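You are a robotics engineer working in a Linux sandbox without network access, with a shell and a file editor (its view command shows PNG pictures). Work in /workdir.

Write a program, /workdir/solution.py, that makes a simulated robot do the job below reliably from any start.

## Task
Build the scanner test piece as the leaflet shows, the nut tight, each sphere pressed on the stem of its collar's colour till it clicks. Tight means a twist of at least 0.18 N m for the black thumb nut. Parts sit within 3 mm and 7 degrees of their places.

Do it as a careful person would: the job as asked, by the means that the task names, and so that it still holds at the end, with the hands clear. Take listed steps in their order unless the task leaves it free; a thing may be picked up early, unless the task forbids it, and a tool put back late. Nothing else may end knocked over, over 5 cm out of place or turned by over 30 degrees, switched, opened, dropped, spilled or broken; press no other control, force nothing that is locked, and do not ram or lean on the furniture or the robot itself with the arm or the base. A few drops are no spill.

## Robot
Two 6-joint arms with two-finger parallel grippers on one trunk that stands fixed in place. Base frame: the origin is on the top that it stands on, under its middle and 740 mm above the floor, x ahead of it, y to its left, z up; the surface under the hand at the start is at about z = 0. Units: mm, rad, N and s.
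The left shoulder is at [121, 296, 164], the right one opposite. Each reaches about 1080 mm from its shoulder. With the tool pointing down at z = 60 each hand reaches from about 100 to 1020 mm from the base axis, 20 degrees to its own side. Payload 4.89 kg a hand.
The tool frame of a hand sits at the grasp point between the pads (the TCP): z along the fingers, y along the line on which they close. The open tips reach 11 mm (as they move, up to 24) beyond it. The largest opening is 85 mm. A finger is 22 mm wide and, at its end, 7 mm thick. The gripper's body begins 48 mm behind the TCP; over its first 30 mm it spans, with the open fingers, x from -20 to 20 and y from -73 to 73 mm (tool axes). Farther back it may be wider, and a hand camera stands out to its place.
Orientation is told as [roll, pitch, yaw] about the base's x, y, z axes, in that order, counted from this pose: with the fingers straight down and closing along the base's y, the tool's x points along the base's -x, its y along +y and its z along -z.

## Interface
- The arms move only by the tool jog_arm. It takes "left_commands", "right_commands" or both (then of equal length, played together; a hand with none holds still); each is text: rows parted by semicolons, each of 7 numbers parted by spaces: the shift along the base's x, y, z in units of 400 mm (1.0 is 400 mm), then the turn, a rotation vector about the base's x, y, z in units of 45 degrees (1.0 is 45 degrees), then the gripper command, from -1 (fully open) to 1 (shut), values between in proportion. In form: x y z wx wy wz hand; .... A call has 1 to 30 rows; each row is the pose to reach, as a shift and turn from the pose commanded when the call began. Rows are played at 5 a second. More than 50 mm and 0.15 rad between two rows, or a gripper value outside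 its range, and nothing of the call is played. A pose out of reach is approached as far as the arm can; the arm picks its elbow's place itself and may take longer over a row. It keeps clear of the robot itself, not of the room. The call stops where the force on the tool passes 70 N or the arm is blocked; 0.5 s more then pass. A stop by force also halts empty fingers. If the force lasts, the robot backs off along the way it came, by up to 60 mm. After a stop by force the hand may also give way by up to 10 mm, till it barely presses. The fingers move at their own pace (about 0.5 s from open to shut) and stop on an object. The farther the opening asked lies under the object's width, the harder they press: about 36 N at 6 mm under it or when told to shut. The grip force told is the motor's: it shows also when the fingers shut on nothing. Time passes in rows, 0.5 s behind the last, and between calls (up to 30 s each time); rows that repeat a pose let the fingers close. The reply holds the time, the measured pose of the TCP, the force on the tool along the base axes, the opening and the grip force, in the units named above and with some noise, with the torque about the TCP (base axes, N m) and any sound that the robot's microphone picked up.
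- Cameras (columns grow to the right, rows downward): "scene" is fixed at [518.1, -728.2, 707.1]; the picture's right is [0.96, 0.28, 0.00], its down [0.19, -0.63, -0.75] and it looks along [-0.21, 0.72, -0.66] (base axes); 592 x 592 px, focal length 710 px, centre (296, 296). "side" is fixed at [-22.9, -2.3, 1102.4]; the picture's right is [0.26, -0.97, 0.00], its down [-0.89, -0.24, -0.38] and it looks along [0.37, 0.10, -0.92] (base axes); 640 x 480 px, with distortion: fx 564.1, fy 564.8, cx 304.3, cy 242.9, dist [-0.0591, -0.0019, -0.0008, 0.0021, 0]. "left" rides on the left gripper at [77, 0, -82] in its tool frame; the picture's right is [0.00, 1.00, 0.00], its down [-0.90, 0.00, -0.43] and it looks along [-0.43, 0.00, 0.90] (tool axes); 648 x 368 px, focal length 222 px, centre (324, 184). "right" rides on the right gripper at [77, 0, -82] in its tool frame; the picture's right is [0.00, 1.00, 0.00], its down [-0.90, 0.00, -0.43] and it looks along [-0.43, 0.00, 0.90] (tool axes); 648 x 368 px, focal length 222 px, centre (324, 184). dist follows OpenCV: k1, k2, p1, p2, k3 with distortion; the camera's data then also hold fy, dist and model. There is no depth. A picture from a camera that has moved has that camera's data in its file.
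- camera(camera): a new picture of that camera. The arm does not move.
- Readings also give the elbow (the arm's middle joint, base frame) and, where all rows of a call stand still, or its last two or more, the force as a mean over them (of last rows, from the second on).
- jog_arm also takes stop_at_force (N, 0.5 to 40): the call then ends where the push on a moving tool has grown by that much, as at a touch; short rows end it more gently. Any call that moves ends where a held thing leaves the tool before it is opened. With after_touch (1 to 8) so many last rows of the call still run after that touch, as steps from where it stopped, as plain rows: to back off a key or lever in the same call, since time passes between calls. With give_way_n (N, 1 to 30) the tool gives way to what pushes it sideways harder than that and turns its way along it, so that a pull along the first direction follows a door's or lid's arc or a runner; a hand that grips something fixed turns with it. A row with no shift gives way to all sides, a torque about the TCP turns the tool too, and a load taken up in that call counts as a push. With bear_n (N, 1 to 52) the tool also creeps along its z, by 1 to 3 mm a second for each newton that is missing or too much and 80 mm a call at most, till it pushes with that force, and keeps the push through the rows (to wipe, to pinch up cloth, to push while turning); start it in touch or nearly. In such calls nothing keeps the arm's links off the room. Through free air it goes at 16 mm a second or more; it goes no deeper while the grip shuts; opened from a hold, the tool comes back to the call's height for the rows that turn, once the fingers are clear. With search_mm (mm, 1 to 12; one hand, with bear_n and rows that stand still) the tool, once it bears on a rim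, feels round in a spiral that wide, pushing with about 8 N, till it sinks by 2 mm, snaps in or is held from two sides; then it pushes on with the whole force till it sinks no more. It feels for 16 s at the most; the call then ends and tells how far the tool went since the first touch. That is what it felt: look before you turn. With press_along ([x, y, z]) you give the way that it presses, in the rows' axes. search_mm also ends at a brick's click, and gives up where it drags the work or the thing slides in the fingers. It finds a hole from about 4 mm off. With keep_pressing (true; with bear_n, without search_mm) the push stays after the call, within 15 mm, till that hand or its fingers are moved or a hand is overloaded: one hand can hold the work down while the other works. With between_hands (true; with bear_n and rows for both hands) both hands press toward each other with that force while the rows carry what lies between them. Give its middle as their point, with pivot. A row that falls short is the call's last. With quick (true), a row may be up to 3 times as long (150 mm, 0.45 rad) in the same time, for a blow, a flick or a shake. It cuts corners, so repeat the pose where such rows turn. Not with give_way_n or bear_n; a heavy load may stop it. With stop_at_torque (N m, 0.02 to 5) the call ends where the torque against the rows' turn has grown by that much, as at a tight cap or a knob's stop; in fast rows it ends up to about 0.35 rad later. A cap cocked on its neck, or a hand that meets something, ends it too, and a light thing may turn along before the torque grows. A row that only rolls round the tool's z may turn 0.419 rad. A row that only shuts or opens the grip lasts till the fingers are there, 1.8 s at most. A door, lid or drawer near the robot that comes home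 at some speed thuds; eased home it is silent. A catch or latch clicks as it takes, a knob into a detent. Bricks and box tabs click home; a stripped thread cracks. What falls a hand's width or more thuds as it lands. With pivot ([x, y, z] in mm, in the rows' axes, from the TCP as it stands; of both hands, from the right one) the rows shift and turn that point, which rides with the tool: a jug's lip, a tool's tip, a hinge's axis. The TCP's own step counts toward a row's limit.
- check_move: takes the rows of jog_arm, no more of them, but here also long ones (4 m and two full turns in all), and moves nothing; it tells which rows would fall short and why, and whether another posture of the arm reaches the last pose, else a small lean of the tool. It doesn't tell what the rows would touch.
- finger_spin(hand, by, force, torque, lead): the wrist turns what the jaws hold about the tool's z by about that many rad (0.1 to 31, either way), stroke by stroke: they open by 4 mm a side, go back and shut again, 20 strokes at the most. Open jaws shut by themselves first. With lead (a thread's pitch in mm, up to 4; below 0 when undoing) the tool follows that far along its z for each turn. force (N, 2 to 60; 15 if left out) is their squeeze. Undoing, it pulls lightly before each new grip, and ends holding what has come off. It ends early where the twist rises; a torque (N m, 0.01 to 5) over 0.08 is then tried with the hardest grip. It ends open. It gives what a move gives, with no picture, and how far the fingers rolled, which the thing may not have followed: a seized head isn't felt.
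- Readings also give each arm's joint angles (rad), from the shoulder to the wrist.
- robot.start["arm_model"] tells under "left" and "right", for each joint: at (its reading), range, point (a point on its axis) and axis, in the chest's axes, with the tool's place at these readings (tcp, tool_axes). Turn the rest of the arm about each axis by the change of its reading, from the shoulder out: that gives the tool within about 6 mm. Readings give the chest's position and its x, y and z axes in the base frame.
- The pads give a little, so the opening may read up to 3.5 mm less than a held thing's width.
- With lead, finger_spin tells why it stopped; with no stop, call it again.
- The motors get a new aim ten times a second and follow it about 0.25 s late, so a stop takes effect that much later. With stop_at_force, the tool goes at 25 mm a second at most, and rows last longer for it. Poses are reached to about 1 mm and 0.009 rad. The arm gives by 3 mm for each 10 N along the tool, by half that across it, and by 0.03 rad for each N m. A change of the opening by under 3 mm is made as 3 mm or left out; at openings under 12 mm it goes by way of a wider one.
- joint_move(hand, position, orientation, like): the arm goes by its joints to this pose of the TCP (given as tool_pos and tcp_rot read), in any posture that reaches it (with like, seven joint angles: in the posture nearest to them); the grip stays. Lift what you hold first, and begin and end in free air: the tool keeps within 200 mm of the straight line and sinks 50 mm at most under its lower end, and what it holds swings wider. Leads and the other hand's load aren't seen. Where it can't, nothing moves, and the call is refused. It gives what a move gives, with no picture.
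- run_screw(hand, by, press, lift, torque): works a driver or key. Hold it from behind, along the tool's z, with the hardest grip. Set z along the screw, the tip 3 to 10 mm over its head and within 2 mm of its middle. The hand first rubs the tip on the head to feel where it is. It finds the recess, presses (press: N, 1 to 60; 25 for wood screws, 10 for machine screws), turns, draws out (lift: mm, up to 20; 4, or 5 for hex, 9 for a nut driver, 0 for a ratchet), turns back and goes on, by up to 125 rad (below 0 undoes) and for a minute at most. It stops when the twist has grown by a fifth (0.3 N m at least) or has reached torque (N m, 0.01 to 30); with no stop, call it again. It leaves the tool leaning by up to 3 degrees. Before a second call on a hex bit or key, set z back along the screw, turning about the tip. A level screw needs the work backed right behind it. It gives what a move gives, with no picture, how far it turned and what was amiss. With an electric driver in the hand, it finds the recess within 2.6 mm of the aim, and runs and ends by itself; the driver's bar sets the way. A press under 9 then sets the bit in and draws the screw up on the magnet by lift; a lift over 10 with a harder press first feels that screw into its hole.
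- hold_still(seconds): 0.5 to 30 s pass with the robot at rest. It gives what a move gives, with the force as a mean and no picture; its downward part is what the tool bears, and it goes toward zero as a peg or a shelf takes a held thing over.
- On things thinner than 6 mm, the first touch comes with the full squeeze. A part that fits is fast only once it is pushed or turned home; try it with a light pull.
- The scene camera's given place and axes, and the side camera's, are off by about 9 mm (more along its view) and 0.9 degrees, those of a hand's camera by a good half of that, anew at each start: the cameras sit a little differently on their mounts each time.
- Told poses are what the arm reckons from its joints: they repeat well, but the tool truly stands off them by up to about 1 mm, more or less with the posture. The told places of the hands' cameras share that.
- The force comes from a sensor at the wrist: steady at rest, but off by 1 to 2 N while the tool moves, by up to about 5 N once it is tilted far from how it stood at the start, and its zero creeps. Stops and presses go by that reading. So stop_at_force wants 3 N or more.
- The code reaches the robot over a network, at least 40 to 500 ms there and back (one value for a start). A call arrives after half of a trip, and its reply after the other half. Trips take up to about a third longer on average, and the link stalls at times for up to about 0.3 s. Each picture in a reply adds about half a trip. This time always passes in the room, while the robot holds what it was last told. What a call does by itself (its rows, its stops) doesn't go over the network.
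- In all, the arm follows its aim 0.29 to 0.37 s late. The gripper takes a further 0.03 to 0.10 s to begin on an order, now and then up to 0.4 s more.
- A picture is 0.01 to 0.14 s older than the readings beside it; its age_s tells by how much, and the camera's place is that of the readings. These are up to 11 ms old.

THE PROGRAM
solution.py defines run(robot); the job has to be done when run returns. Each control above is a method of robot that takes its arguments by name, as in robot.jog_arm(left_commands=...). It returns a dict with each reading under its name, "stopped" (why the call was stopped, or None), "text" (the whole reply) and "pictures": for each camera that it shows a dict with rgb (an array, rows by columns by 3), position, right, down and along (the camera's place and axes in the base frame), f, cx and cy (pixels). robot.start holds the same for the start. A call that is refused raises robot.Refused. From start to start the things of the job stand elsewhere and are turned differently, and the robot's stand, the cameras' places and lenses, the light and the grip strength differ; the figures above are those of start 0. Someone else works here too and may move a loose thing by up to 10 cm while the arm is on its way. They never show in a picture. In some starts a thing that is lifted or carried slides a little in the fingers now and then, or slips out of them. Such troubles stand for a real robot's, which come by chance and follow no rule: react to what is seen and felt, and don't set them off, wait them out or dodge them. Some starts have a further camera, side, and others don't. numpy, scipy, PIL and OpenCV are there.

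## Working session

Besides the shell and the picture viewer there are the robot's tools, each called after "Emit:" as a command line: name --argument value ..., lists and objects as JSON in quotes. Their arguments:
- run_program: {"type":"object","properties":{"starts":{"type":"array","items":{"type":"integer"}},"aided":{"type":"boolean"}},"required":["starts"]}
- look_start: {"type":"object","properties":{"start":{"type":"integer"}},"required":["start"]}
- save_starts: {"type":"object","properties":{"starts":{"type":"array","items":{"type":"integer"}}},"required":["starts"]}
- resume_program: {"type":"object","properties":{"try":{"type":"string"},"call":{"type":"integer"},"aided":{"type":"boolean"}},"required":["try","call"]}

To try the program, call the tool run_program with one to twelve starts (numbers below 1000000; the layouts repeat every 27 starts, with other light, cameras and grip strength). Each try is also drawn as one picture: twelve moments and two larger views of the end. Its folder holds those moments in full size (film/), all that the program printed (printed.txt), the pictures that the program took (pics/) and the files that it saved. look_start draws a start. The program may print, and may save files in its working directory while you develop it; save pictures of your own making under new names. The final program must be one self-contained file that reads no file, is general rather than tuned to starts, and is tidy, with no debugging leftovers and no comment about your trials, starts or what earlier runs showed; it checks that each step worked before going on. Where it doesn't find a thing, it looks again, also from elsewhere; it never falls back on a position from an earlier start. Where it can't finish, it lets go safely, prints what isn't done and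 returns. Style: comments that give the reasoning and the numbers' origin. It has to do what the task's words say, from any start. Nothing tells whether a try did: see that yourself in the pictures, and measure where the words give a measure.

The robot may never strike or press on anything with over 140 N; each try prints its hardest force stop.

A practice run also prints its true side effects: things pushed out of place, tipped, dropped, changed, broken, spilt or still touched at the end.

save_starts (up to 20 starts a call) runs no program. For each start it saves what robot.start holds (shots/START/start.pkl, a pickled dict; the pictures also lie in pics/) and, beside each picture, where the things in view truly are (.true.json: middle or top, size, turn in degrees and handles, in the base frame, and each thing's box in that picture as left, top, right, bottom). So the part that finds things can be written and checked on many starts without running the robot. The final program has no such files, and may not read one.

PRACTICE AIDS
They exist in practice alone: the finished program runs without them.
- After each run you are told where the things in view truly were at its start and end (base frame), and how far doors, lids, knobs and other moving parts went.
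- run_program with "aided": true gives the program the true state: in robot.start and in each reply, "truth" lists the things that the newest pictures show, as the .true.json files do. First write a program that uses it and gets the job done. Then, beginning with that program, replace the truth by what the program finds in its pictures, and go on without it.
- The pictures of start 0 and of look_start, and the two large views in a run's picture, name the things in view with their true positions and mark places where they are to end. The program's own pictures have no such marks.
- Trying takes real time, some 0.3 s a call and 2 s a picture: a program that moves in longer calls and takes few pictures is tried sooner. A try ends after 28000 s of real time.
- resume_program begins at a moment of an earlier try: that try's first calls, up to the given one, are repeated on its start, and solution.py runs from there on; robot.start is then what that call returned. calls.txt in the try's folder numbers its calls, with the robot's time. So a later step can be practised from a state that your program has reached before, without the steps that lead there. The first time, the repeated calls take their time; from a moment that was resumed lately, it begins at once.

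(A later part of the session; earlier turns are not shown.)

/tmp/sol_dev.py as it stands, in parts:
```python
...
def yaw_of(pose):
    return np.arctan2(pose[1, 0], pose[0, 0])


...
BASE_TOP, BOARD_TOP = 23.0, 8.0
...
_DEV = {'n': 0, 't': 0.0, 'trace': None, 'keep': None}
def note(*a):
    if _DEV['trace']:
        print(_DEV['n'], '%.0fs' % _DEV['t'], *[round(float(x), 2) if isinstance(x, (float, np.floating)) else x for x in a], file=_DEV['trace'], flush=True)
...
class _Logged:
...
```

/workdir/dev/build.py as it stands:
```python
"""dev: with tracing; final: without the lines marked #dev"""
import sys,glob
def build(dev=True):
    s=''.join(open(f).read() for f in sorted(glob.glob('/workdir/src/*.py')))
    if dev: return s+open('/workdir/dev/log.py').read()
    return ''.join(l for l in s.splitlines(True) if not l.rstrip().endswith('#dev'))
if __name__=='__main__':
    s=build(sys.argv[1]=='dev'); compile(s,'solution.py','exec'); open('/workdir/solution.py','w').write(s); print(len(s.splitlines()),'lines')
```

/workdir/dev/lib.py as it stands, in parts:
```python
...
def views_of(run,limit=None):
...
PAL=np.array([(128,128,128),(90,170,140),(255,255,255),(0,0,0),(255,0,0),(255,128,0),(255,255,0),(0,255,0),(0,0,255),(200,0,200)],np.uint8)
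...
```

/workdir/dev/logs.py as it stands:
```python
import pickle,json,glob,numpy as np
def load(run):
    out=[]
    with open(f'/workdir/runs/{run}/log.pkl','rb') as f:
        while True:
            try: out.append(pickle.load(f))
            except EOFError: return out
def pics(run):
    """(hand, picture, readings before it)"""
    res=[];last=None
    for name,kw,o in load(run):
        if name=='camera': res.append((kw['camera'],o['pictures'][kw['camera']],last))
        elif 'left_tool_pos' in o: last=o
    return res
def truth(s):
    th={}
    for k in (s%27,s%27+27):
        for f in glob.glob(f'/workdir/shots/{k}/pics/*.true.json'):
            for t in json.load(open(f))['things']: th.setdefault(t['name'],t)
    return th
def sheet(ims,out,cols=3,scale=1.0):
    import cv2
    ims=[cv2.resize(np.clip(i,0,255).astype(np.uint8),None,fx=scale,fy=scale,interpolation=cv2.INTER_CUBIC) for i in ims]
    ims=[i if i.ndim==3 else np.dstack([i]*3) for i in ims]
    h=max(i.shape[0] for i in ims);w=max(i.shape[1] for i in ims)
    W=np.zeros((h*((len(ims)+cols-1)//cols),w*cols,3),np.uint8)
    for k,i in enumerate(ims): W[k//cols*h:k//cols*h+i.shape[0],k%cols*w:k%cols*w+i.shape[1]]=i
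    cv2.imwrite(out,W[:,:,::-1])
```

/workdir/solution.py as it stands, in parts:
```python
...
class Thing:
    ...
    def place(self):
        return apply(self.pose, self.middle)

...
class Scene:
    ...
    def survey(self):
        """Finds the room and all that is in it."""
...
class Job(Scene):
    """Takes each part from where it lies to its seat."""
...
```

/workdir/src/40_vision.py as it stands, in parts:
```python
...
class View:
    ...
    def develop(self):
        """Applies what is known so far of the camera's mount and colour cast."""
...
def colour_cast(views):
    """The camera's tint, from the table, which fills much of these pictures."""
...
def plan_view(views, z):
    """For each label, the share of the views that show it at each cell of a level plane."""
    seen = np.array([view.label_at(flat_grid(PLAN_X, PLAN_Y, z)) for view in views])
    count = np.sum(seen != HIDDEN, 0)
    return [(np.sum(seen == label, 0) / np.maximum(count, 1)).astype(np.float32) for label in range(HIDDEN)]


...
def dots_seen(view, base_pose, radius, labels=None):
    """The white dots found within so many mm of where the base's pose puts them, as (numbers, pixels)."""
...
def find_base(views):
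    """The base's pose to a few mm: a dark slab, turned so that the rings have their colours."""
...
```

View /workdir/v/s111.png

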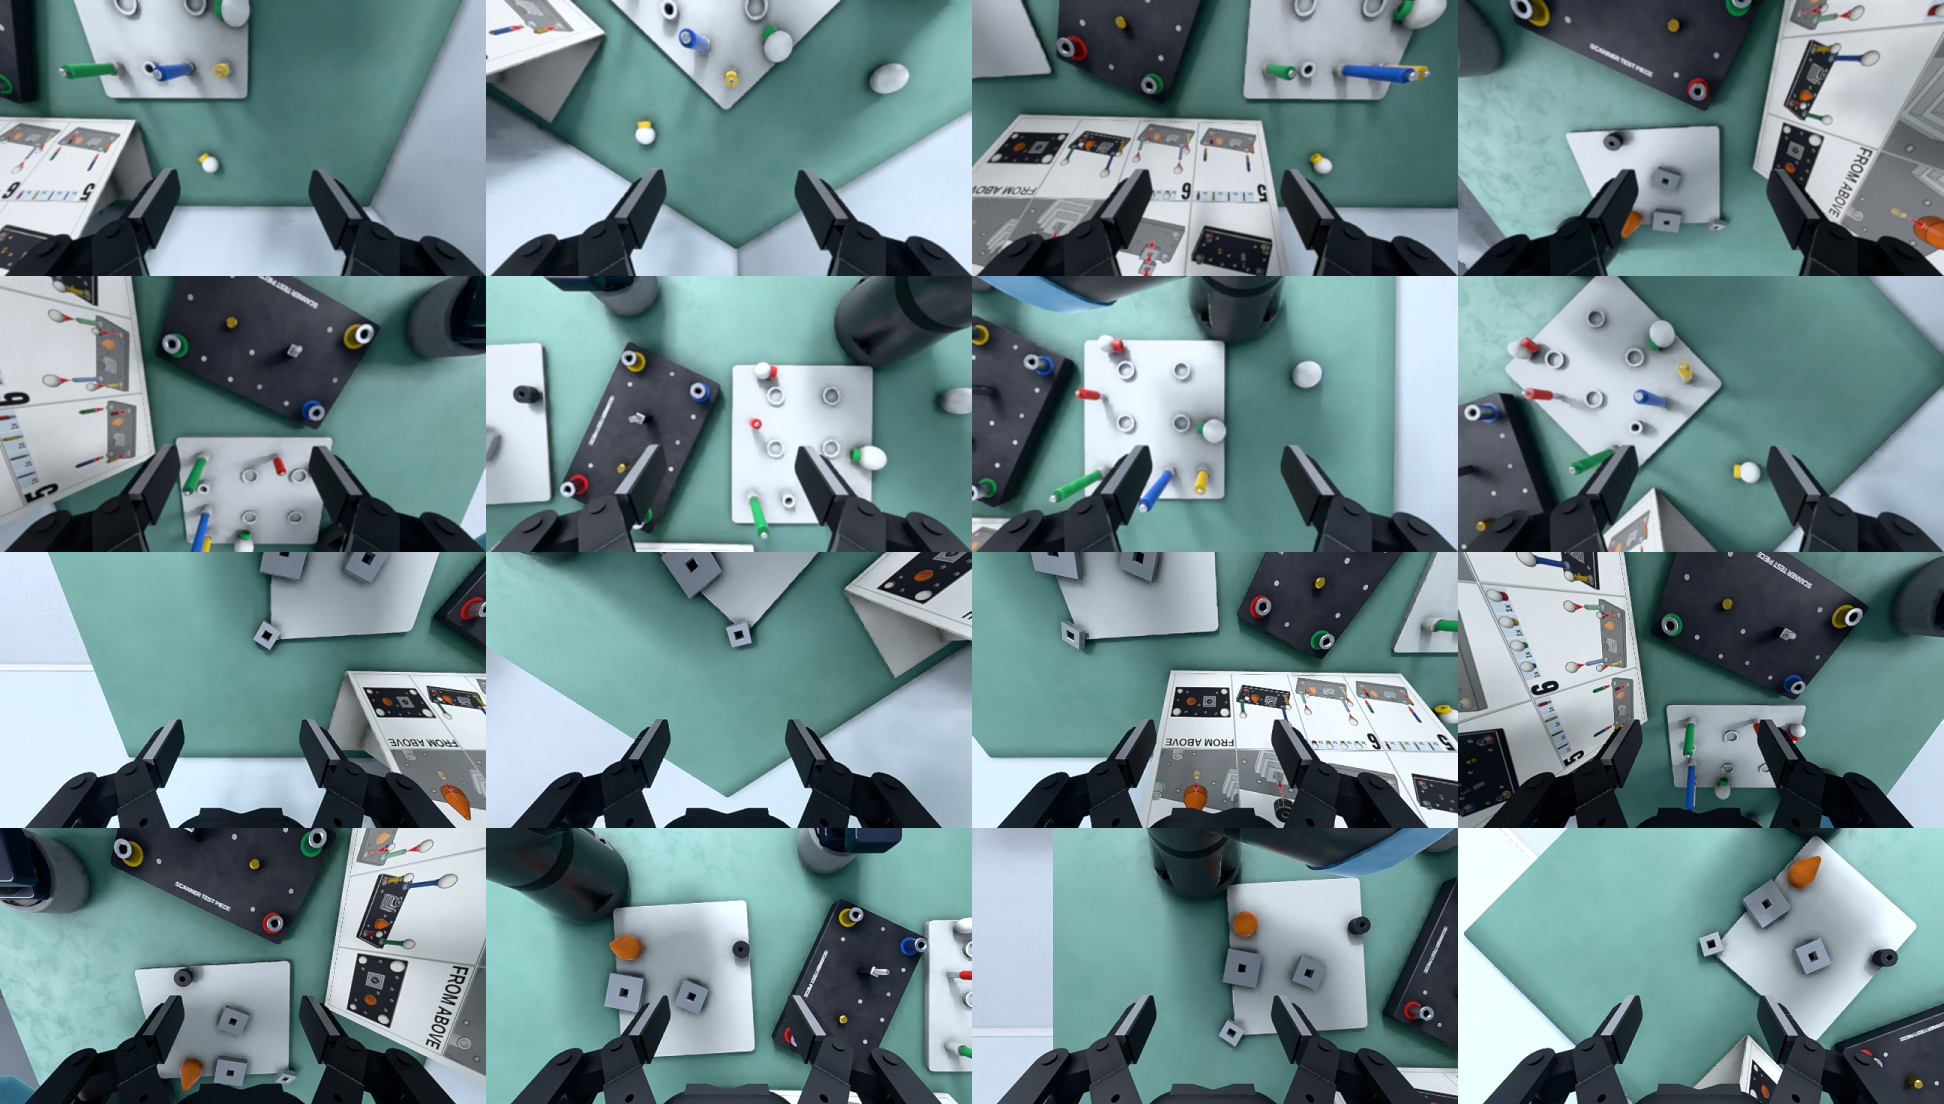

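View /workdir/v/s114.png

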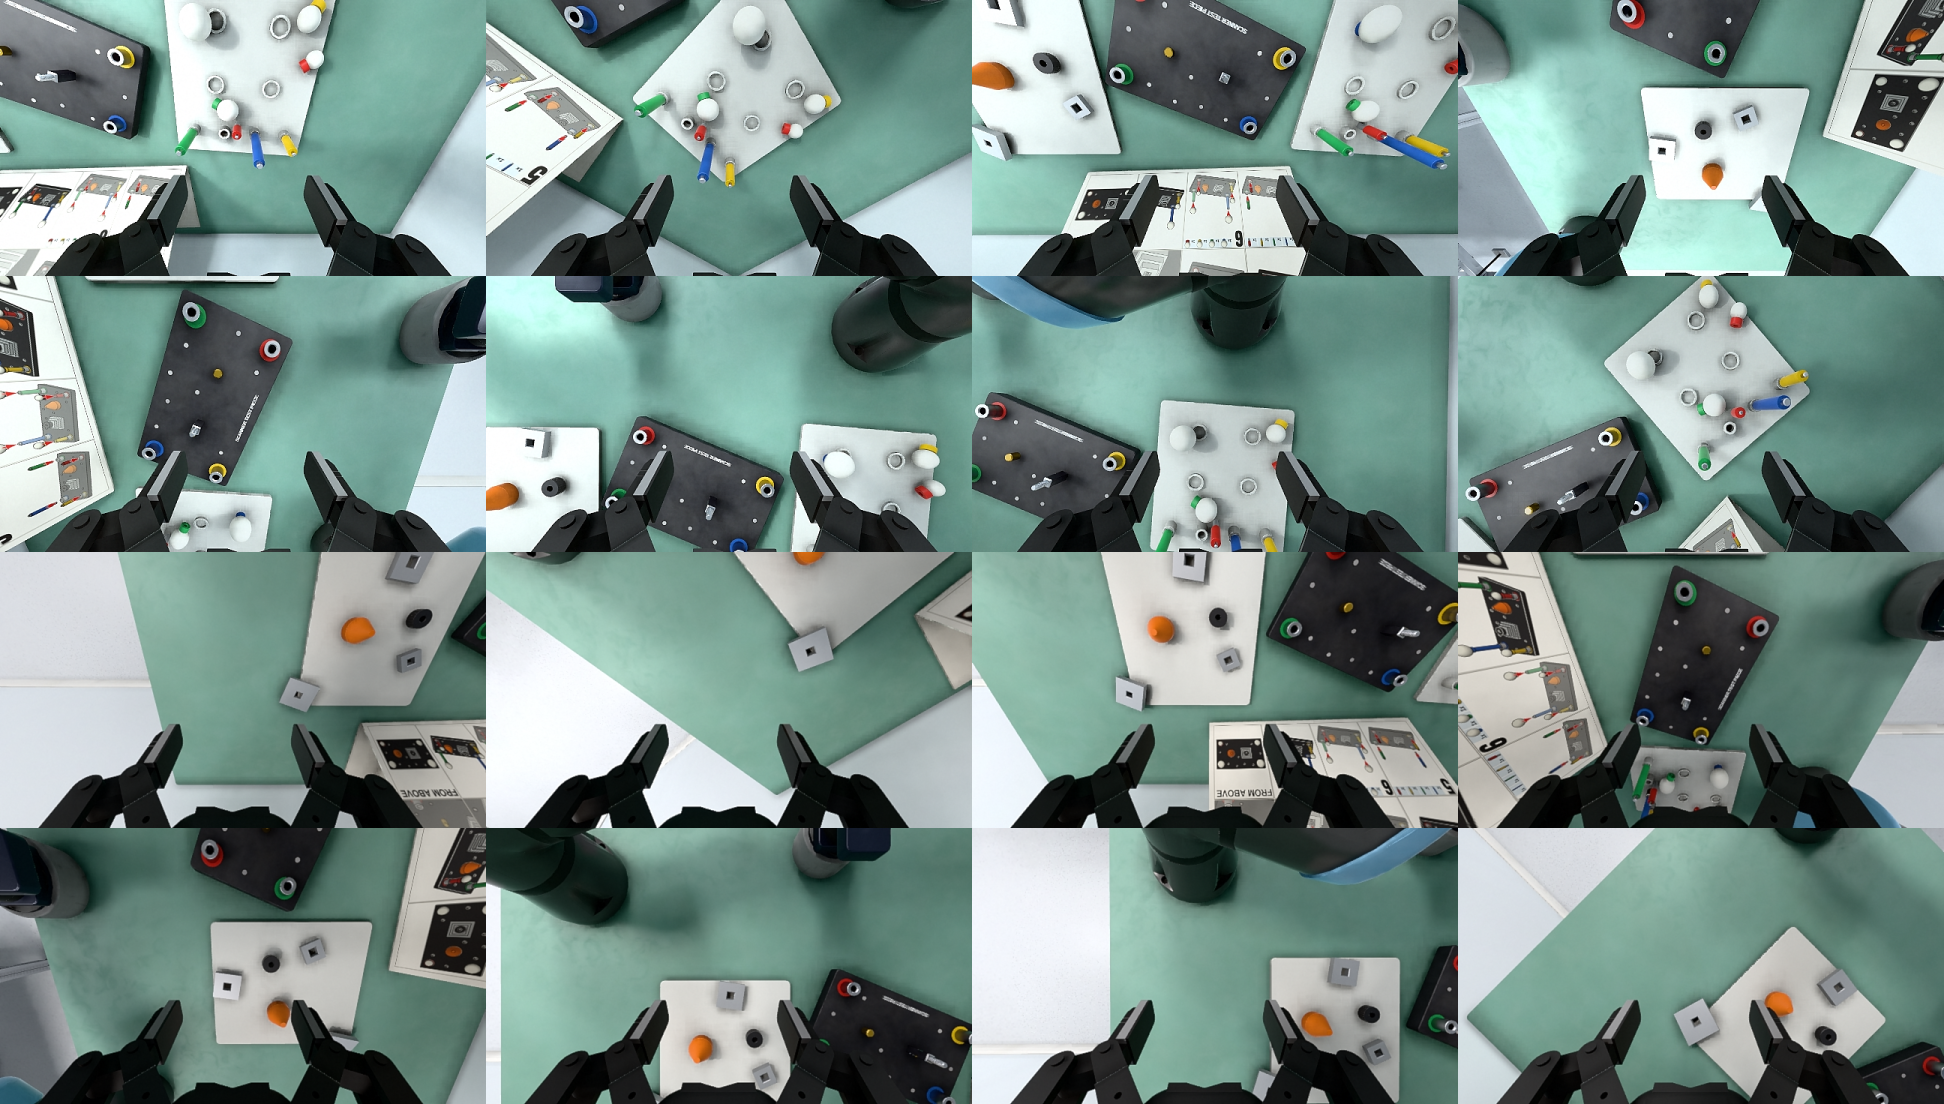

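```bash
cd /workdir; cp -r src src_025; cat > dev/survey_only.py <<'E'

def run(robot):
    robot = _Logged(robot)
    job = Job(robot)
    try:
        job.survey()
        note('FOUND', [(p.name, p.place.round(1).tolist()) for p in job.parts])
        print('surveyed', _DEV['n'])
    except Trouble as trouble:
        print(f'Stopped: {trouble}.')
E
python3 dev/build.py dev; cat dev/survey_only.py >> solution.py; cat src/50_plan.py | sed -n 1,224p
```

```text
2013 lines


# ------------------------------------------------------------------- grips

APPROACH = 45.0      # the fingers come and go along their own line from this far
LIFT = 35.0          # clears a stem's holder, and what else is low
HOVER = 16.0         # a held part is measured this far over what takes it, as it may have slid
LEAST_ROOM = 0.8     # for the fingertips; a light touch of the table does no harm
OPEN_MIDDLE = np.array([360.0, 0.0, 0.0])   # about here both hands can lean every way


def overturned(pose):
    """Whether a part lies on its head. With a hand that leans 45 degrees either way, righting it takes two holds."""
    return tilt_of(pose) > np.radians(150)


def holds(part, pitches):
    """Ways to hold a part, as its poses in the tool frame, and what each one risks.

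    The fingers always close across the part's axis, so that they square it up.
    They may be pitched about that line, and touch it with any spot of the pads.
    """
    poses, risks = [], []
    for pitch, across, depth in itertools.product(np.radians(pitches), (0, -3, 3, -5, 5, -7, 7),
                                                  (3.5, 5, 6.5, 8, 10, 14)):
        point = NUT_BOSS * Z if part.kind == 'nut' and abs(pitch) > 2 else part.grip_point   # the near face
        held = frame(turn(pitch * Y) @ DOWN, (across, 0, tip_reach(part.width) - depth)) @ shift(-point)
        margin = min(depth, PAD_WIDTH / 2 - abs(across))   # from the pad's nearest edge
        risk = 14 / margin + 0.03 * abs(across) + abs(pitch) * (0.3 if part.kind == 'sphere' else 3)
        if part.kind == 'sphere':
            # Seen from too nearly above, the ball hides its collar.
            risk += 6 * max(1.1 - angle(apply(inverse(held), CAMERA[:3, 3]) - part.grip_point, Z), 0)
        poses.append(held)
        risks.append(risk)
    return np.array(poses), np.array(risks)


def spun(part, pose):
    """The turns of the part about its own axis that look the same as this pose."""
    count = 4 if part.kind == 'plate' else 24
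    return pose @ frame(turn(np.arange(count)[:, None] * 2 * np.pi / count * Z))


def shunning(part, tools):
    """A cost for tool poses much like those that did not work with the part."""
    corners = np.vstack(pad_corners(part.width))
    return sum(3 * (length(carried(tools, corners) - apply(tool, corners)).max(1) < 12) for tool in part.shunned)


class Stances:
    """Where a hand may stand to hold a part: for each hold, at each of the part's poses."""

    def __init__(self, room, arm, part, poses, held, rise):
        self.room, self.arm, self.part, self.rise = room, arm, part, rise
        self.tools = poses @ inverse(np.reshape(held, (-1, 1, 4, 4)))
        # A first cost, from what is quick to tell: reach, lean and the room for the pads.
        tools, corners = self.tools.reshape(-1, 4, 4), np.vstack(pad_corners(part.width))
        pads = room.ball_clearance(carried(tools, corners), np.zeros(len(corners)), (part,))
        self.joints = joints_for(arm.hand, tools)
        cost = (0.2 * length((self.joints - arm.joints) * JOINT_WEIGHT)
                + 1.2 * angle(tools[:, :3, 2], -Z) ** 2 + 0.5 * np.maximum(4 - pads, 0) + shunning(part, tools))
        self.cost = np.where(np.isnan(cost) | (pads < LEAST_ROOM), np.inf, cost).reshape(-1, len(poses))

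    def best(self, hold=0, least=LEAST_ROOM):
        """The cost, the tool's pose and the opening with which the whole arm has most room."""
        good = np.isfinite(self.cost[hold])
        tools, cost, width = self.tools[hold, good], self.cost[hold, good], self.part.width
        result = np.inf, None, None

        def room_at(poses, gap):
            return self.room.clearance(self.arm, joints_for(self.arm.hand, poses), gap, (self.part,))

        for rise in (0, self.rise, self.rise / 2):
            good = room_at(shift(rise * Z) @ tools, width) > least
            tools, cost = tools[good], cost[good]
        if not len(tools):
            return result
        # The robot's limits for nearing itself are known to a few mm only.
        cost = cost + 0.3 * np.maximum(6 - self.room.body_slack(self.arm, joints_for(self.arm.hand, tools), width), 0)
        # The camera should see the part, both from there and from where the hand comes in.
        sight = np.vstack([along(15 * Z, CAMERA[:3, 3] - back * Z, 6)[4:] for back in (0, APPROACH)])
        unhindered = self.room.ball_clearance(carried(tools, sight), np.zeros(len(sight)), (self.part,))
        cost = cost + 0.2 * np.maximum(8 - unhindered, 0)
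        for opening, extra in ((width + 14, 0), (width + 7, 1.5)):
            if result[0] > cost.min() + extra:
                way = np.min([room_at(tools @ shift(-back * Z), opening) for back in (0, APPROACH / 2, APPROACH)], 0)
                # Raised off the support, what is left is the room to the neighbours.
                aside = self.room.hand_clearance(shift(6 * Z) @ tools, opening, (self.part,))
                total = np.where(way > least, cost + extra + 0.7 * np.maximum(6.5 - aside, 0), np.inf)
                if total.min() < result[0]:
                    result = total.min(), tools[np.argmin(total)], opening
        return result


def choose_hold(room, arm, part, goal):
    """The best way to take a part that also lets the hand set it at the goal, if there is one.

    Returns the cost, the part's pose in the tool frame, the tool's pose and the opening.
    """
    most = 180 if goal is None else 90
    held, risks = holds(part, (-135, 135) if overturned(part.pose) else range(-most, most + 1, 15))
    ends = [Stances(room, arm, part, spun(part, pose), held, rise) for pose, rise in
            ((part.pose, LIFT), (goal, part.entry + HOVER)) if pose is not None]
    bounds = risks + sum(end.cost.min(1) for end in ends)
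    best = np.inf, None, None, None
    for hold in np.argsort(bounds):
        if bounds[hold] >= best[0] - 0.2:
            break
        cost, tool, opening = ends[0].best(hold)
        if np.isfinite(cost):
            cost += risks[hold] + sum(end.best(hold)[0] for end in ends[1:])
            if cost < best[0]:
                best = cost, held[hold], tool, opening
    note('hold', part.name, arm.hand, goal is not None, best[0], best[1] is not None and describe(part, *best[1:]))  #dev
    return best


def free_spots(room, part):
    """Level spots on the table or a board with room for the part, the handiest first."""
    spots = np.vstack([flat_grid(np.arange(220, 480, 20), np.arange(-520, 521, 20), floor).reshape(-1, 3)
                       for floor in (0.0, BOARD_TOP)])
    disc = np.vstack([share * (part.reach + 8) * around(12) for share in (0, 0.5, 1)])

    def distances(offsets):
        return room.distance((spots[:, None] + offsets).reshape(-1, 3), (part,), 60.0).reshape(len(spots), -1)

    flat = (distances(disc - Z).max(1) < 0) & (distances(disc + 2 * Z).min(1) > 1.5)
    headroom = distances(disc + 25 * Z).min(1) + distances(2 * disc + 60 * Z).min(1)
    cost = length((spots - OPEN_MIDDLE) / (60, 200, 100)) - headroom / 10
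    return spots[flat][np.argsort(cost[flat])]


def resting_places(room, arm):
    """Tool poses and openings for putting the held part down in the open: as it lay, or on its side if overturned."""
    (part, held), rotation = arm.load, arm.taken_at[:3, :3]
    if overturned(arm.taken_at @ held):
        rotation = min(turn(np.radians([-45 * Y, 45 * Y])) @ DOWN, key=lambda lean: tilt_of(lean @ held[:3, :3]))
    lowest = min((points @ rotation[2]).min() for points in
                 (apply(held, part.skin), np.vstack(pad_corners(part.width)) + 2 * Z))
    turns = turn(np.arange(12)[:, None] * np.pi / 6 * Z) @ rotation
    for spot in free_spots(room, part)[:40]:
        poses = frame(turns, spot - lowest * Z - turns @ apply(held, part.middle) * (1, 1, 0)) @ held
        stances = [Stances(room, arm, part, pose[None], held, LIFT).best() for pose in poses]
        for _, tool, opening in sorted(stances, key=lambda stance: stance[0]):
            if tool is not None:
                yield tool, opening


def choose_push(room, arm, part):
    """How the shut fingertips can push a part into the open: the tool's pose behind it, and its move."""
    skin = apply(part.pose, part.skin)
    moves = around(24)[:, None] * np.arange(5, 71, 5)[:, None]
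    ring = np.vstack([(part.reach + out) * around(16) + up * Z for out, up in ((6, 0), (20, 5), (35, 25))])

    def distances(points):
        return room.distance((moves[..., None, :] + points).reshape(-1, 3), (part,)).reshape(*moves.shape[:2], -1)

    # The part slides along what it only grazes.
    graze = np.maximum.accumulate(np.maximum(-distances(skin[skin[:, 2] > skin[:, 2].min() + 2]).min(2), 0), 1)
    merit = (np.mean(distances(part.place + ring) > 1, 2) - length(moves) / 700 - graze / 30
             - length((part.place + moves - OPEN_MIDDLE) / (600, 2000, np.inf)))
    merit[(graze > 3.5) | (length(moves) < 20)] = -np.inf
    rotations = pointing(np.zeros(3), 0)[:, :3, :3]
    tips = np.vstack(pad_corners(0))
    best = np.inf, None, None
    for row, scores in zip(moves, merit):
        move, way = row[np.argmax(scores)], unit(row[0])
        if not np.isfinite(scores.max()):
            continue
        # The fingers reach 14 mm from their middle at the most.
        line = part.place - np.arange(90)[:, None] * way
        start = line[np.argmax(part.distance(line) > 17)]
        for height in (3, 6, 10):
            places = start * (1, 1, 0) - rotations[:, :, 2] * (1, 1, 0) * tip_reach(0)
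            places[:, 2] = skin[:, 2].min() + height - (rotations[:, 2] @ tips.T).min(1)
            tools = frame(rotations, places)
            cost = (8 * (merit.max() - scores.max()) + 0.15 * height + 1.2 * angle(tools[:, :3, 2], -Z) ** 2
                    + 0.2 * length((joints_for(arm.hand, tools) - arm.joints) * JOINT_WEIGHT) + shunning(part, tools))
            tools, cost = tools[cost < best[0]], cost[cost < best[0]]
            ends = shift(move + 8 * way) @ tools   # 8 mm is about the gap that the fingers close first
            good = np.ones(len(tools), bool)
            for poses, skip in ([(tools @ shift(-back * Z), ()) for back in (0, APPROACH / 2, APPROACH)]
                                + [(tools + share * (ends - tools), (part,)) for share in (0.25, 0.5, 0.75, 1)]
                                + [(ends @ shift(-APPROACH * Z), (part,))]):
                good[good] = room.clearance(arm, joints_for(arm.hand, poses[good]), 0, skip) > 2
            if good.any() and height < np.ptp(skin[:, 2]) - 4:
                best = cost[good].min(), tools[good][np.argmin(cost[good])], move + 8 * way
    note('push', part.name, arm.hand, best[0], best[2], best[1] is not None and best[1][:3, 2:].T)  #dev
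    return best[1:]


def aligned(part, pose, seat):
    """The seat, turned about the part's axis so that the part at this pose has to turn least."""
    local = inverse(seat) @ pose
    yaw = yaw_of(swing(local[:3, 2], Z) @ local[:3, :3])
    return seat @ level(0, 0, 0, np.round(yaw / (np.pi / 2)) * np.pi / 2 if part.kind == 'plate' else yaw)


def pointing(target, back):
    """Tool poses that point at a target from so far back, from above and aslant, at any roll."""
    leans = [np.eye(3)] + [turn(np.radians(tilt) * axis) for tilt in (22, 44) for axis in around(8)]
    rotations = np.array([lean @ turn(roll * np.pi / 6 * Z) @ DOWN for lean in leans for roll in range(12)])
    return frame(rotations, target - back * rotations[:, :, 2])


def lookouts(room, arm, target, back, earlier=(), axis=None, skip=()):
    """Poses from which the hand's camera sees the target, the best first.

    A good one is near, close to the arm's posture, off the earlier lines of
    sight, and side-on to the given axis.
    """
    poses = np.vstack([pointing(target, back + more) for more in (0, 60, 140)])
    joints, eyes = joints_for(arm.hand, poses), (poses @ CAMERA)[:, :3, 3]
    cost = (0.8 * length((joints - arm.joints) * JOINT_WEIGHT) + length(eyes - target) / 60
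            + 2 * np.maximum(angle(eyes - target, Z) - 0.8, 0))
    for view in earlier:
        cost += 4 * np.maximum(0.8 - angle(eyes - target, view.place - target), 0)
    if axis is not None:
        cost += 4 * (unit(eyes - target) @ axis) ** 2
    order = np.argsort(cost)[:np.isfinite(cost).sum()]
    for batch in np.array_split(order, len(order) // 16 + 1):
        for k in batch[room.clearance(arm, joints[batch], arm.gap, load=arm.load) > 15]:
            if room.distance(along(target, eyes[k], 6)[3:], (*skip, room.unseen)).min() > 4:
                yield poses[k]
```

Emit:
run_program --starts '[111,114]'

```text
start 111: the program ran to its end; ended at 159 s after 64 calls; force stops 0; side effects: none; picture: runs/026_start111/film.png
truly, at the start (base frame, mm): test piece base middle [252.0, 30.0, 35.0], turned -25.0 degrees; red stem middle [227.0, 207.0, 35.0], turned -51.0 degrees; yellow stem middle [349.0, 371.0, 44.0], turned -90.0 degrees; green stem middle [349.0, 209.0, 53.0], turned -90.0 degrees; blue stem middle [349.0, 317.0, 62.0], turned -90.0 degrees; large step plate middle [255.0, -343.0, 13.0], turned -10.0 degrees; medium step plate middle [263.0, -232.0, 13.0], turned -112.0 degrees; small step plate middle [364.0, -360.0, 11.0], turned 60.0 degrees; gauge cone middle [181.0, -337.0, 30.0], turned 168.0 degrees; red collar sphere middle [147.0, 225.0, 20.0], turned 85.0 degrees; yellow collar sphere middle [517.0, 334.0, 14.0], turned -35.0 degrees; green collar sphere middle [280.0, 385.0, 24.0], turned -98.0 degrees; blue collar sphere middle [191.0, 536.0, 18.0], turned -4.0 degrees; black thumb nut middle [184.0, -149.0, 17.0], turned -134.0 degrees; test piece leaflet middle [526.0, -2.0, 133.0], turned -91.0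 degrees; sphere parts board middle [264.0, 290.0, 12.0], turned -90.0 degrees
truly, at the end (base frame, mm): test piece base middle [252.0, 30.0, 35.0], turned -25.0 degrees; red stem middle [227.0, 207.0, 35.0], turned -51.0 degrees; yellow stem middle [349.0, 371.0, 44.0], turned -90.0 degrees; green stem middle [349.0, 209.0, 53.0], turned -90.0 degrees; blue stem middle [349.0, 317.0, 62.0], turned -90.0 degrees; large step plate middle [255.0, -343.0, 13.0], turned -10.0 degrees; medium step plate middle [263.0, -232.0, 13.0], turned -112.0 degrees; small step plate middle [364.0, -360.0, 11.0], turned 60.0 degrees; gauge cone middle [181.0, -337.0, 30.0], turned 168.0 degrees; red collar sphere middle [147.0, 225.0, 20.0], turned 85.0 degrees; yellow collar sphere middle [517.0, 334.0, 14.0], turned -35.0 degrees; green collar sphere middle [280.0, 385.0, 24.0], turned -98.0 degrees; blue collar sphere middle [191.0, 536.0, 18.0], turned -4.0 degrees; black thumb nut middle [184.0, -149.0, 17.0], turned -134.0 degrees; sphere parts board middle [264.0, 290.0, 12.0], turned -90.0 degrees; gauge parts board middle [235.0, -246.0, 4.0], turned -87.0 degrees
surveyed 64

start 114: the program ran to its end; ended at 117 s after 74 calls; force stops 0; side effects: none; picture: runs/026_start114/film.png
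truly, at the start (base frame, mm): test piece base middle [335.0, 109.0, 35.0], turned -112.0 degrees; red stem middle [434.0, 389.0, 35.0], turned -51.0 degrees; yellow stem middle [453.0, 474.0, 44.0], turned -94.0 degrees; green stem middle [441.0, 312.0, 53.0], turned -94.0 degrees; blue stem middle [449.0, 420.0, 62.0], turned -94.0 degrees; large step plate middle [466.0, -287.0, 12.0], turned -16.0 degrees; medium step plate middle [259.0, -161.0, 13.0], turned 82.0 degrees; small step plate middle [399.0, -102.0, 13.0], turned 115.0 degrees; gauge cone middle [349.0, -212.0, 30.0], turned 38.0 degrees; red collar sphere middle [329.0, 500.0, 20.0], turned -56.0 degrees; yellow collar sphere middle [276.0, 487.0, 22.0], turned 143.0 degrees; green collar sphere middle [400.0, 370.0, 24.0], turned -29.0 degrees; blue collar sphere middle [285.0, 338.0, 32.0], turned -109.0 degrees; black thumb nut middle [331.0, -121.0, 17.0], turned -138.0 degrees; test piece leaflet middle [628.0, 76.0, 133.0], turned -88.0 degrees; gauge parts board middle [364.0, -170.0, 4.0], turned -90.0 degrees
truly, at the end (base frame, mm): test piece base middle [335.0, 109.0, 35.0], turned -112.0 degrees; red stem middle [434.0, 389.0, 35.0], turned -51.0 degrees; yellow stem middle [453.0, 474.0, 44.0], turned -94.0 degrees; green stem middle [441.0, 312.0, 53.0], turned -94.0 degrees; blue stem middle [449.0, 420.0, 62.0], turned -94.0 degrees; large step plate middle [466.0, -287.0, 12.0], turned -16.0 degrees; medium step plate middle [259.0, -161.0, 13.0], turned 82.0 degrees; small step plate middle [399.0, -102.0, 13.0], turned 115.0 degrees; gauge cone middle [349.0, -212.0, 30.0], turned 38.0 degrees; red collar sphere middle [329.0, 500.0, 20.0], turned -56.0 degrees; yellow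 collar sphere middle [276.0, 487.0, 22.0], turned 143.0 degrees; green collar sphere middle [400.0, 370.0, 24.0], turned -29.0 degrees; blue collar sphere middle [285.0, 338.0, 32.0], turned -109.0 degrees; black thumb nut middle [331.0, -121.0, 17.0], turned -138.0 degrees; gauge parts board middle [364.0, -170.0, 4.0], turned -90.0 degrees; sphere parts board middle [362.0, 399.0, 12.0], turned -94.0 degrees
Once more: too few of the dots on the base were seen.
Stopped: too few of the dots on the base were seen.
```

```bash
cd /workdir; cut -c1-260 runs/026_start111/trace.txt; echo; cut -c1-260 runs/026_start114/trace.txt
cat > dev/t30.py <<'E'
from lib import *
run='026_start114'
arms,V=views_of(run,16)
for a in arms.values(): a.cast=colour_cast([v for v in V if v.arm is a]); print(a.cast)
for v in V: v.develop()
b=find_base(V); print(b[:3,3],np.degrees(yaw_of(b)))
sh=plan_view(V,BASE_TOP)
im=np.tensordot(np.array(sh).transpose(1,2,0),PAL[:9].astype(float),1).astype(np.uint8)
labs=[PAL[v.labels] for v in (V[2],V[4],V[10],V[11])]
top=np.vstack([np.hstack(labs[:2]),np.hstack(labs[2:])])
im=np.pad(im,((0,736-im.shape[0]),(0,0),(0,0)))
cv2.imwrite('/workdir/v/a.png',np.hstack([top,im])[...,::-1])
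for v in V: print(v.arm.hand,[len(dots_seen(v,b,r)[0]) for r in (16,6)])
E
cd dev; python3 t30.py
```

```text
38 69s calibrate left [-1.34  1.57  8.22 -0.    0.   -0.    0.73  1.38  0.04] 0.24 30
38 69s calibrate left [-1.34  1.57  8.21 -0.    0.   -0.    0.   -0.01  0.  ] 0.24 30
38 69s calibrate left [-1.34  1.56  8.21 -0.    0.   -0.    0.   -0.   -0.  ] 0.24 30
38 69s calibrate right [ 0.26  1.19 -4.19  0.01  0.   -0.    0.41  2.12  0.04] 0.23 26
38 69s calibrate right [ 0.26  1.18 -4.19  0.01  0.   -0.   -0.   -0.   -0.  ] 0.23 26
38 69s calibrate right [ 0.26  1.18 -4.19  0.01  0.   -0.   -0.   -0.   -0.  ] 0.23 26
38 69s recognise large step plate [0.34 0.75] [ 256.1 -343.2   12.3] tilt 0.2
38 69s recognise medium step plate [0.39 0.68] [ 263.4 -231.1   12.1] tilt 0.3
38 69s recognise small step plate [0.77] [ 364.6 -359.9   11. ] tilt 13.0
38 69s recognise thumb nut [0.68] [ 184.8 -148.7   16.1] tilt 2.5
38 69s recognise cone [0.75] [ 181.4 -337.6   28.4] tilt 1.7
38 69s recognise red stem [0.53] [227.1 207.   35.8] tilt 1.1
38 69s recognise yellow stem [0.11 0.76] [349.1 370.8  44.2] tilt 0.3
38 69s recognise green stem [0.56] [349.  209.3  54.1] tilt 0.7
38 69s recognise blue stem [0.47] [348.9 317.1  62.7] tilt 0.0
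38 69s recognise red sphere [0.48] [146.3 225.1  19.9] tilt 79.0
38 69s recognise yellow sphere [0.72] [516.9 333.6  14.9] tilt 71.5
38 69s recognise green sphere [0.59] [279.8 384.9  24.1] tilt 68.6
38 69s recognise blue sphere [] False
38 69s recognise blue sphere [] False
41 104s recognise blue sphere [] False
43 109s recognise blue sphere [] False
45 114s recognise blue sphere [] False
47 119s recognise blue sphere [] False
49 124s recognise blue sphere [] False
51 128s recognise blue sphere [] False
53 132s recognise blue sphere [] False
55 137s recognise blue sphere [] False
58 146s recognise blue sphere [] False
60 150s recognise blue sphere [0.45] [191.6 536.1  19.9] tilt 66.0
64 158s inspect blue sphere 0.65 [191.4 536.2  19.2] tilt 64.4 [-0.2   0.1  -0.71]
64 158s FOUND [('large step plate', [256.1, -343.2, 12.3]), ('medium step plate', [263.4, -231.1, 12.1]), ('small step plate', [364.6, -359.9, 11.0]), ('thumb nut', [184.8, -148.7, 16.1]), ('cone', [181.4, -337.6, 28.4]), ('red stem', [227.1, 207.0, 35.8]), ('

38 58s calibrate left [-1.77 -4.27 -2.43 -0.   -0.   -0.    4.16  2.44  0.03] 0.19 37
38 58s calibrate left [-1.76 -4.32 -2.4  -0.   -0.   -0.    0.02  0.01  0.  ] 0.19 40
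38 58s calibrate left [-1.76 -4.33 -2.4  -0.   -0.   -0.   -0.    0.   -0.  ] 0.19 40
74 116s calibrate left [-2.22 -4.87 -2.53 -0.    0.   -0.    5.59  0.79 -0.03] 0.16 43
74 116s calibrate left [-2.2  -4.9  -2.52 -0.01  0.   -0.    0.    0.01 -0.  ] 0.16 46
74 116s calibrate left [-2.2  -4.9  -2.52 -0.01  0.   -0.    0.   -0.    0.  ] 0.16 46
[0.95 1.   1.  ]
[1.   1.   0.98]
[334.81 112.96   0.  ] -114.00000000000001
left [5, 5]
left [1, 1]
left [8, 6]
left [2, 0]
left [8, 8]
left [5, 5]
left [6, 6]
left [2, 1]
right [0, 0]
right [0, 0]
right [5, 0]
right [9, 6]
right [2, 0]
right [1, 0]
right [0, 0]
right [0, 0]
```

View /workdir/v/a.png

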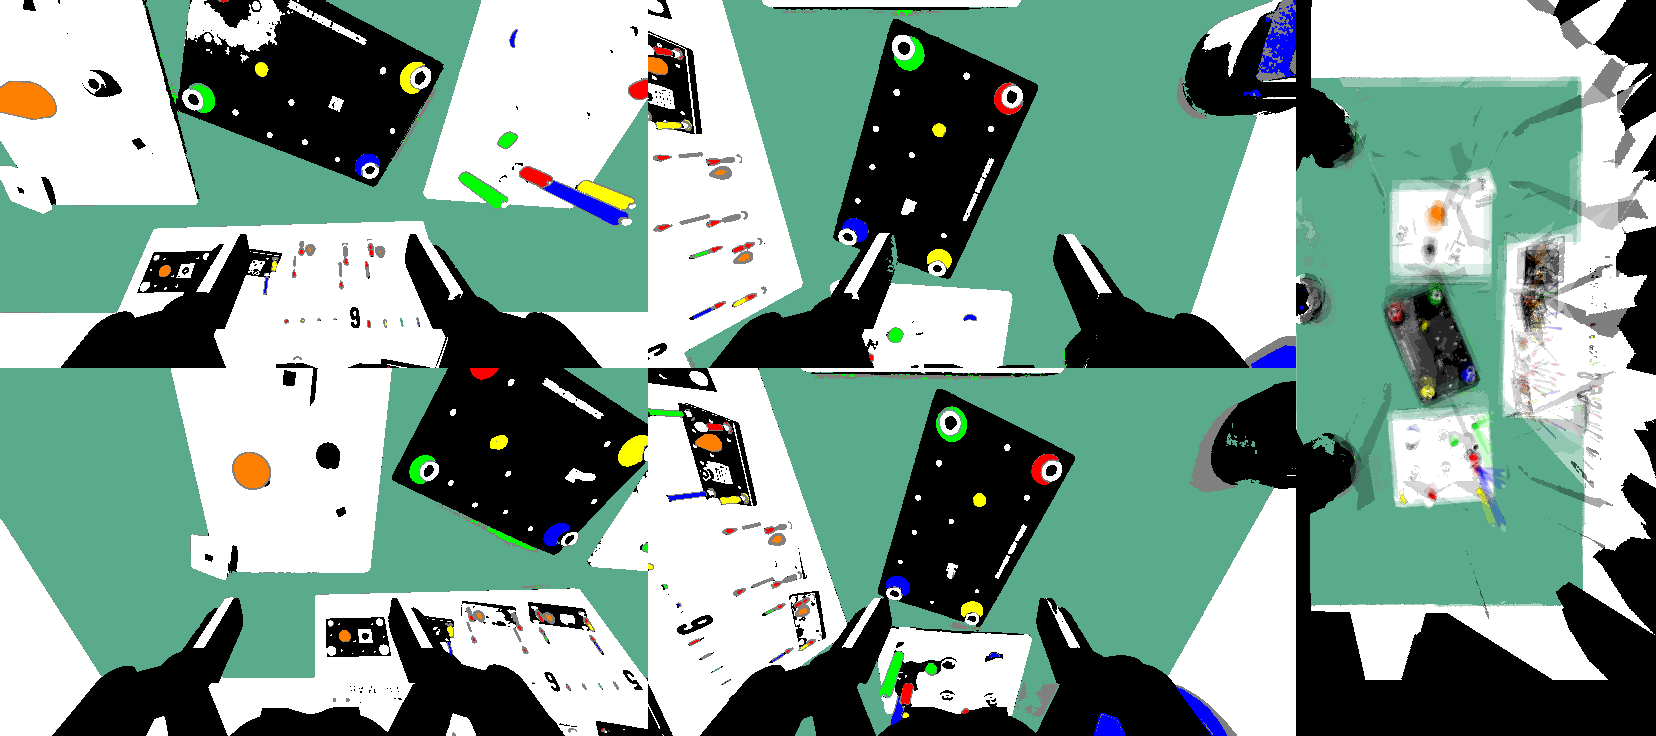

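```bash
cd /workdir; python3 - <<'E'
import cv2,glob,json,numpy as np
fs=sorted(glob.glob('runs/025_start111/pics/*_left.png'))[9:]
ims=[]
for f in fs:
    j=json.load(open(f[:-3]+'json')); d=np.array([191,536,18])-j['position']
    z=d@j['along']; u,v=j['cx']+j['f']*(d@j['right'])/z, j['cy']+j['f']*(d@j['down'])/z
    print(f[-12:],j['position'],round(u),round(v),round(z))
    if z>0 and -20<u<668 and -20<v<388:
        im=np.pad(cv2.imread(f),((60,60),(60,60),(0,0)))[int(v)+20:int(v)+100,int(u)+20:int(u)+100]
        im=cv2.resize(im,None,fx=4,fy=4,interpolation=cv2.INTER_CUBIC); cv2.putText(im,f[-12:],(4,14),0,.5,(0,255,255)); ims.append(im)
while len(ims)%4: ims.append(ims[0]*0)
cv2.imwrite('v/a.png',np.vstack([np.hstack(ims[i:i+4]) for i in range(0,len(ims),4)]))
E
```

```text
053_left.png [183.2, 185.2, 194.2] -387 418 -112
056_left.png [-3.4, 87.8, 208.8] 983 305 165
058_left.png [170.8, 177.5, 204.2] 667 819 -119
061_left.png [274.6, 12.9, 201.7] 110 223 401
070_left.png [254.1, 242.1, 208.0] -7323 -2947 -10
078_left.png [175.3, 337.3, 253.5] 590 65 187
081_left.png [457.2, 464.6, 129.6] -49 6 141
093_left.png [403.2, 385.5, 228.7] 1742 -1451 34
095_left.png [222.2, 302.5, 167.6] 318 208 277
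104_left.png [499.8, 376.4, 143.5] 304 199 367
115_left.png [403.6, 479.0, 245.7] 434 -378 115
```

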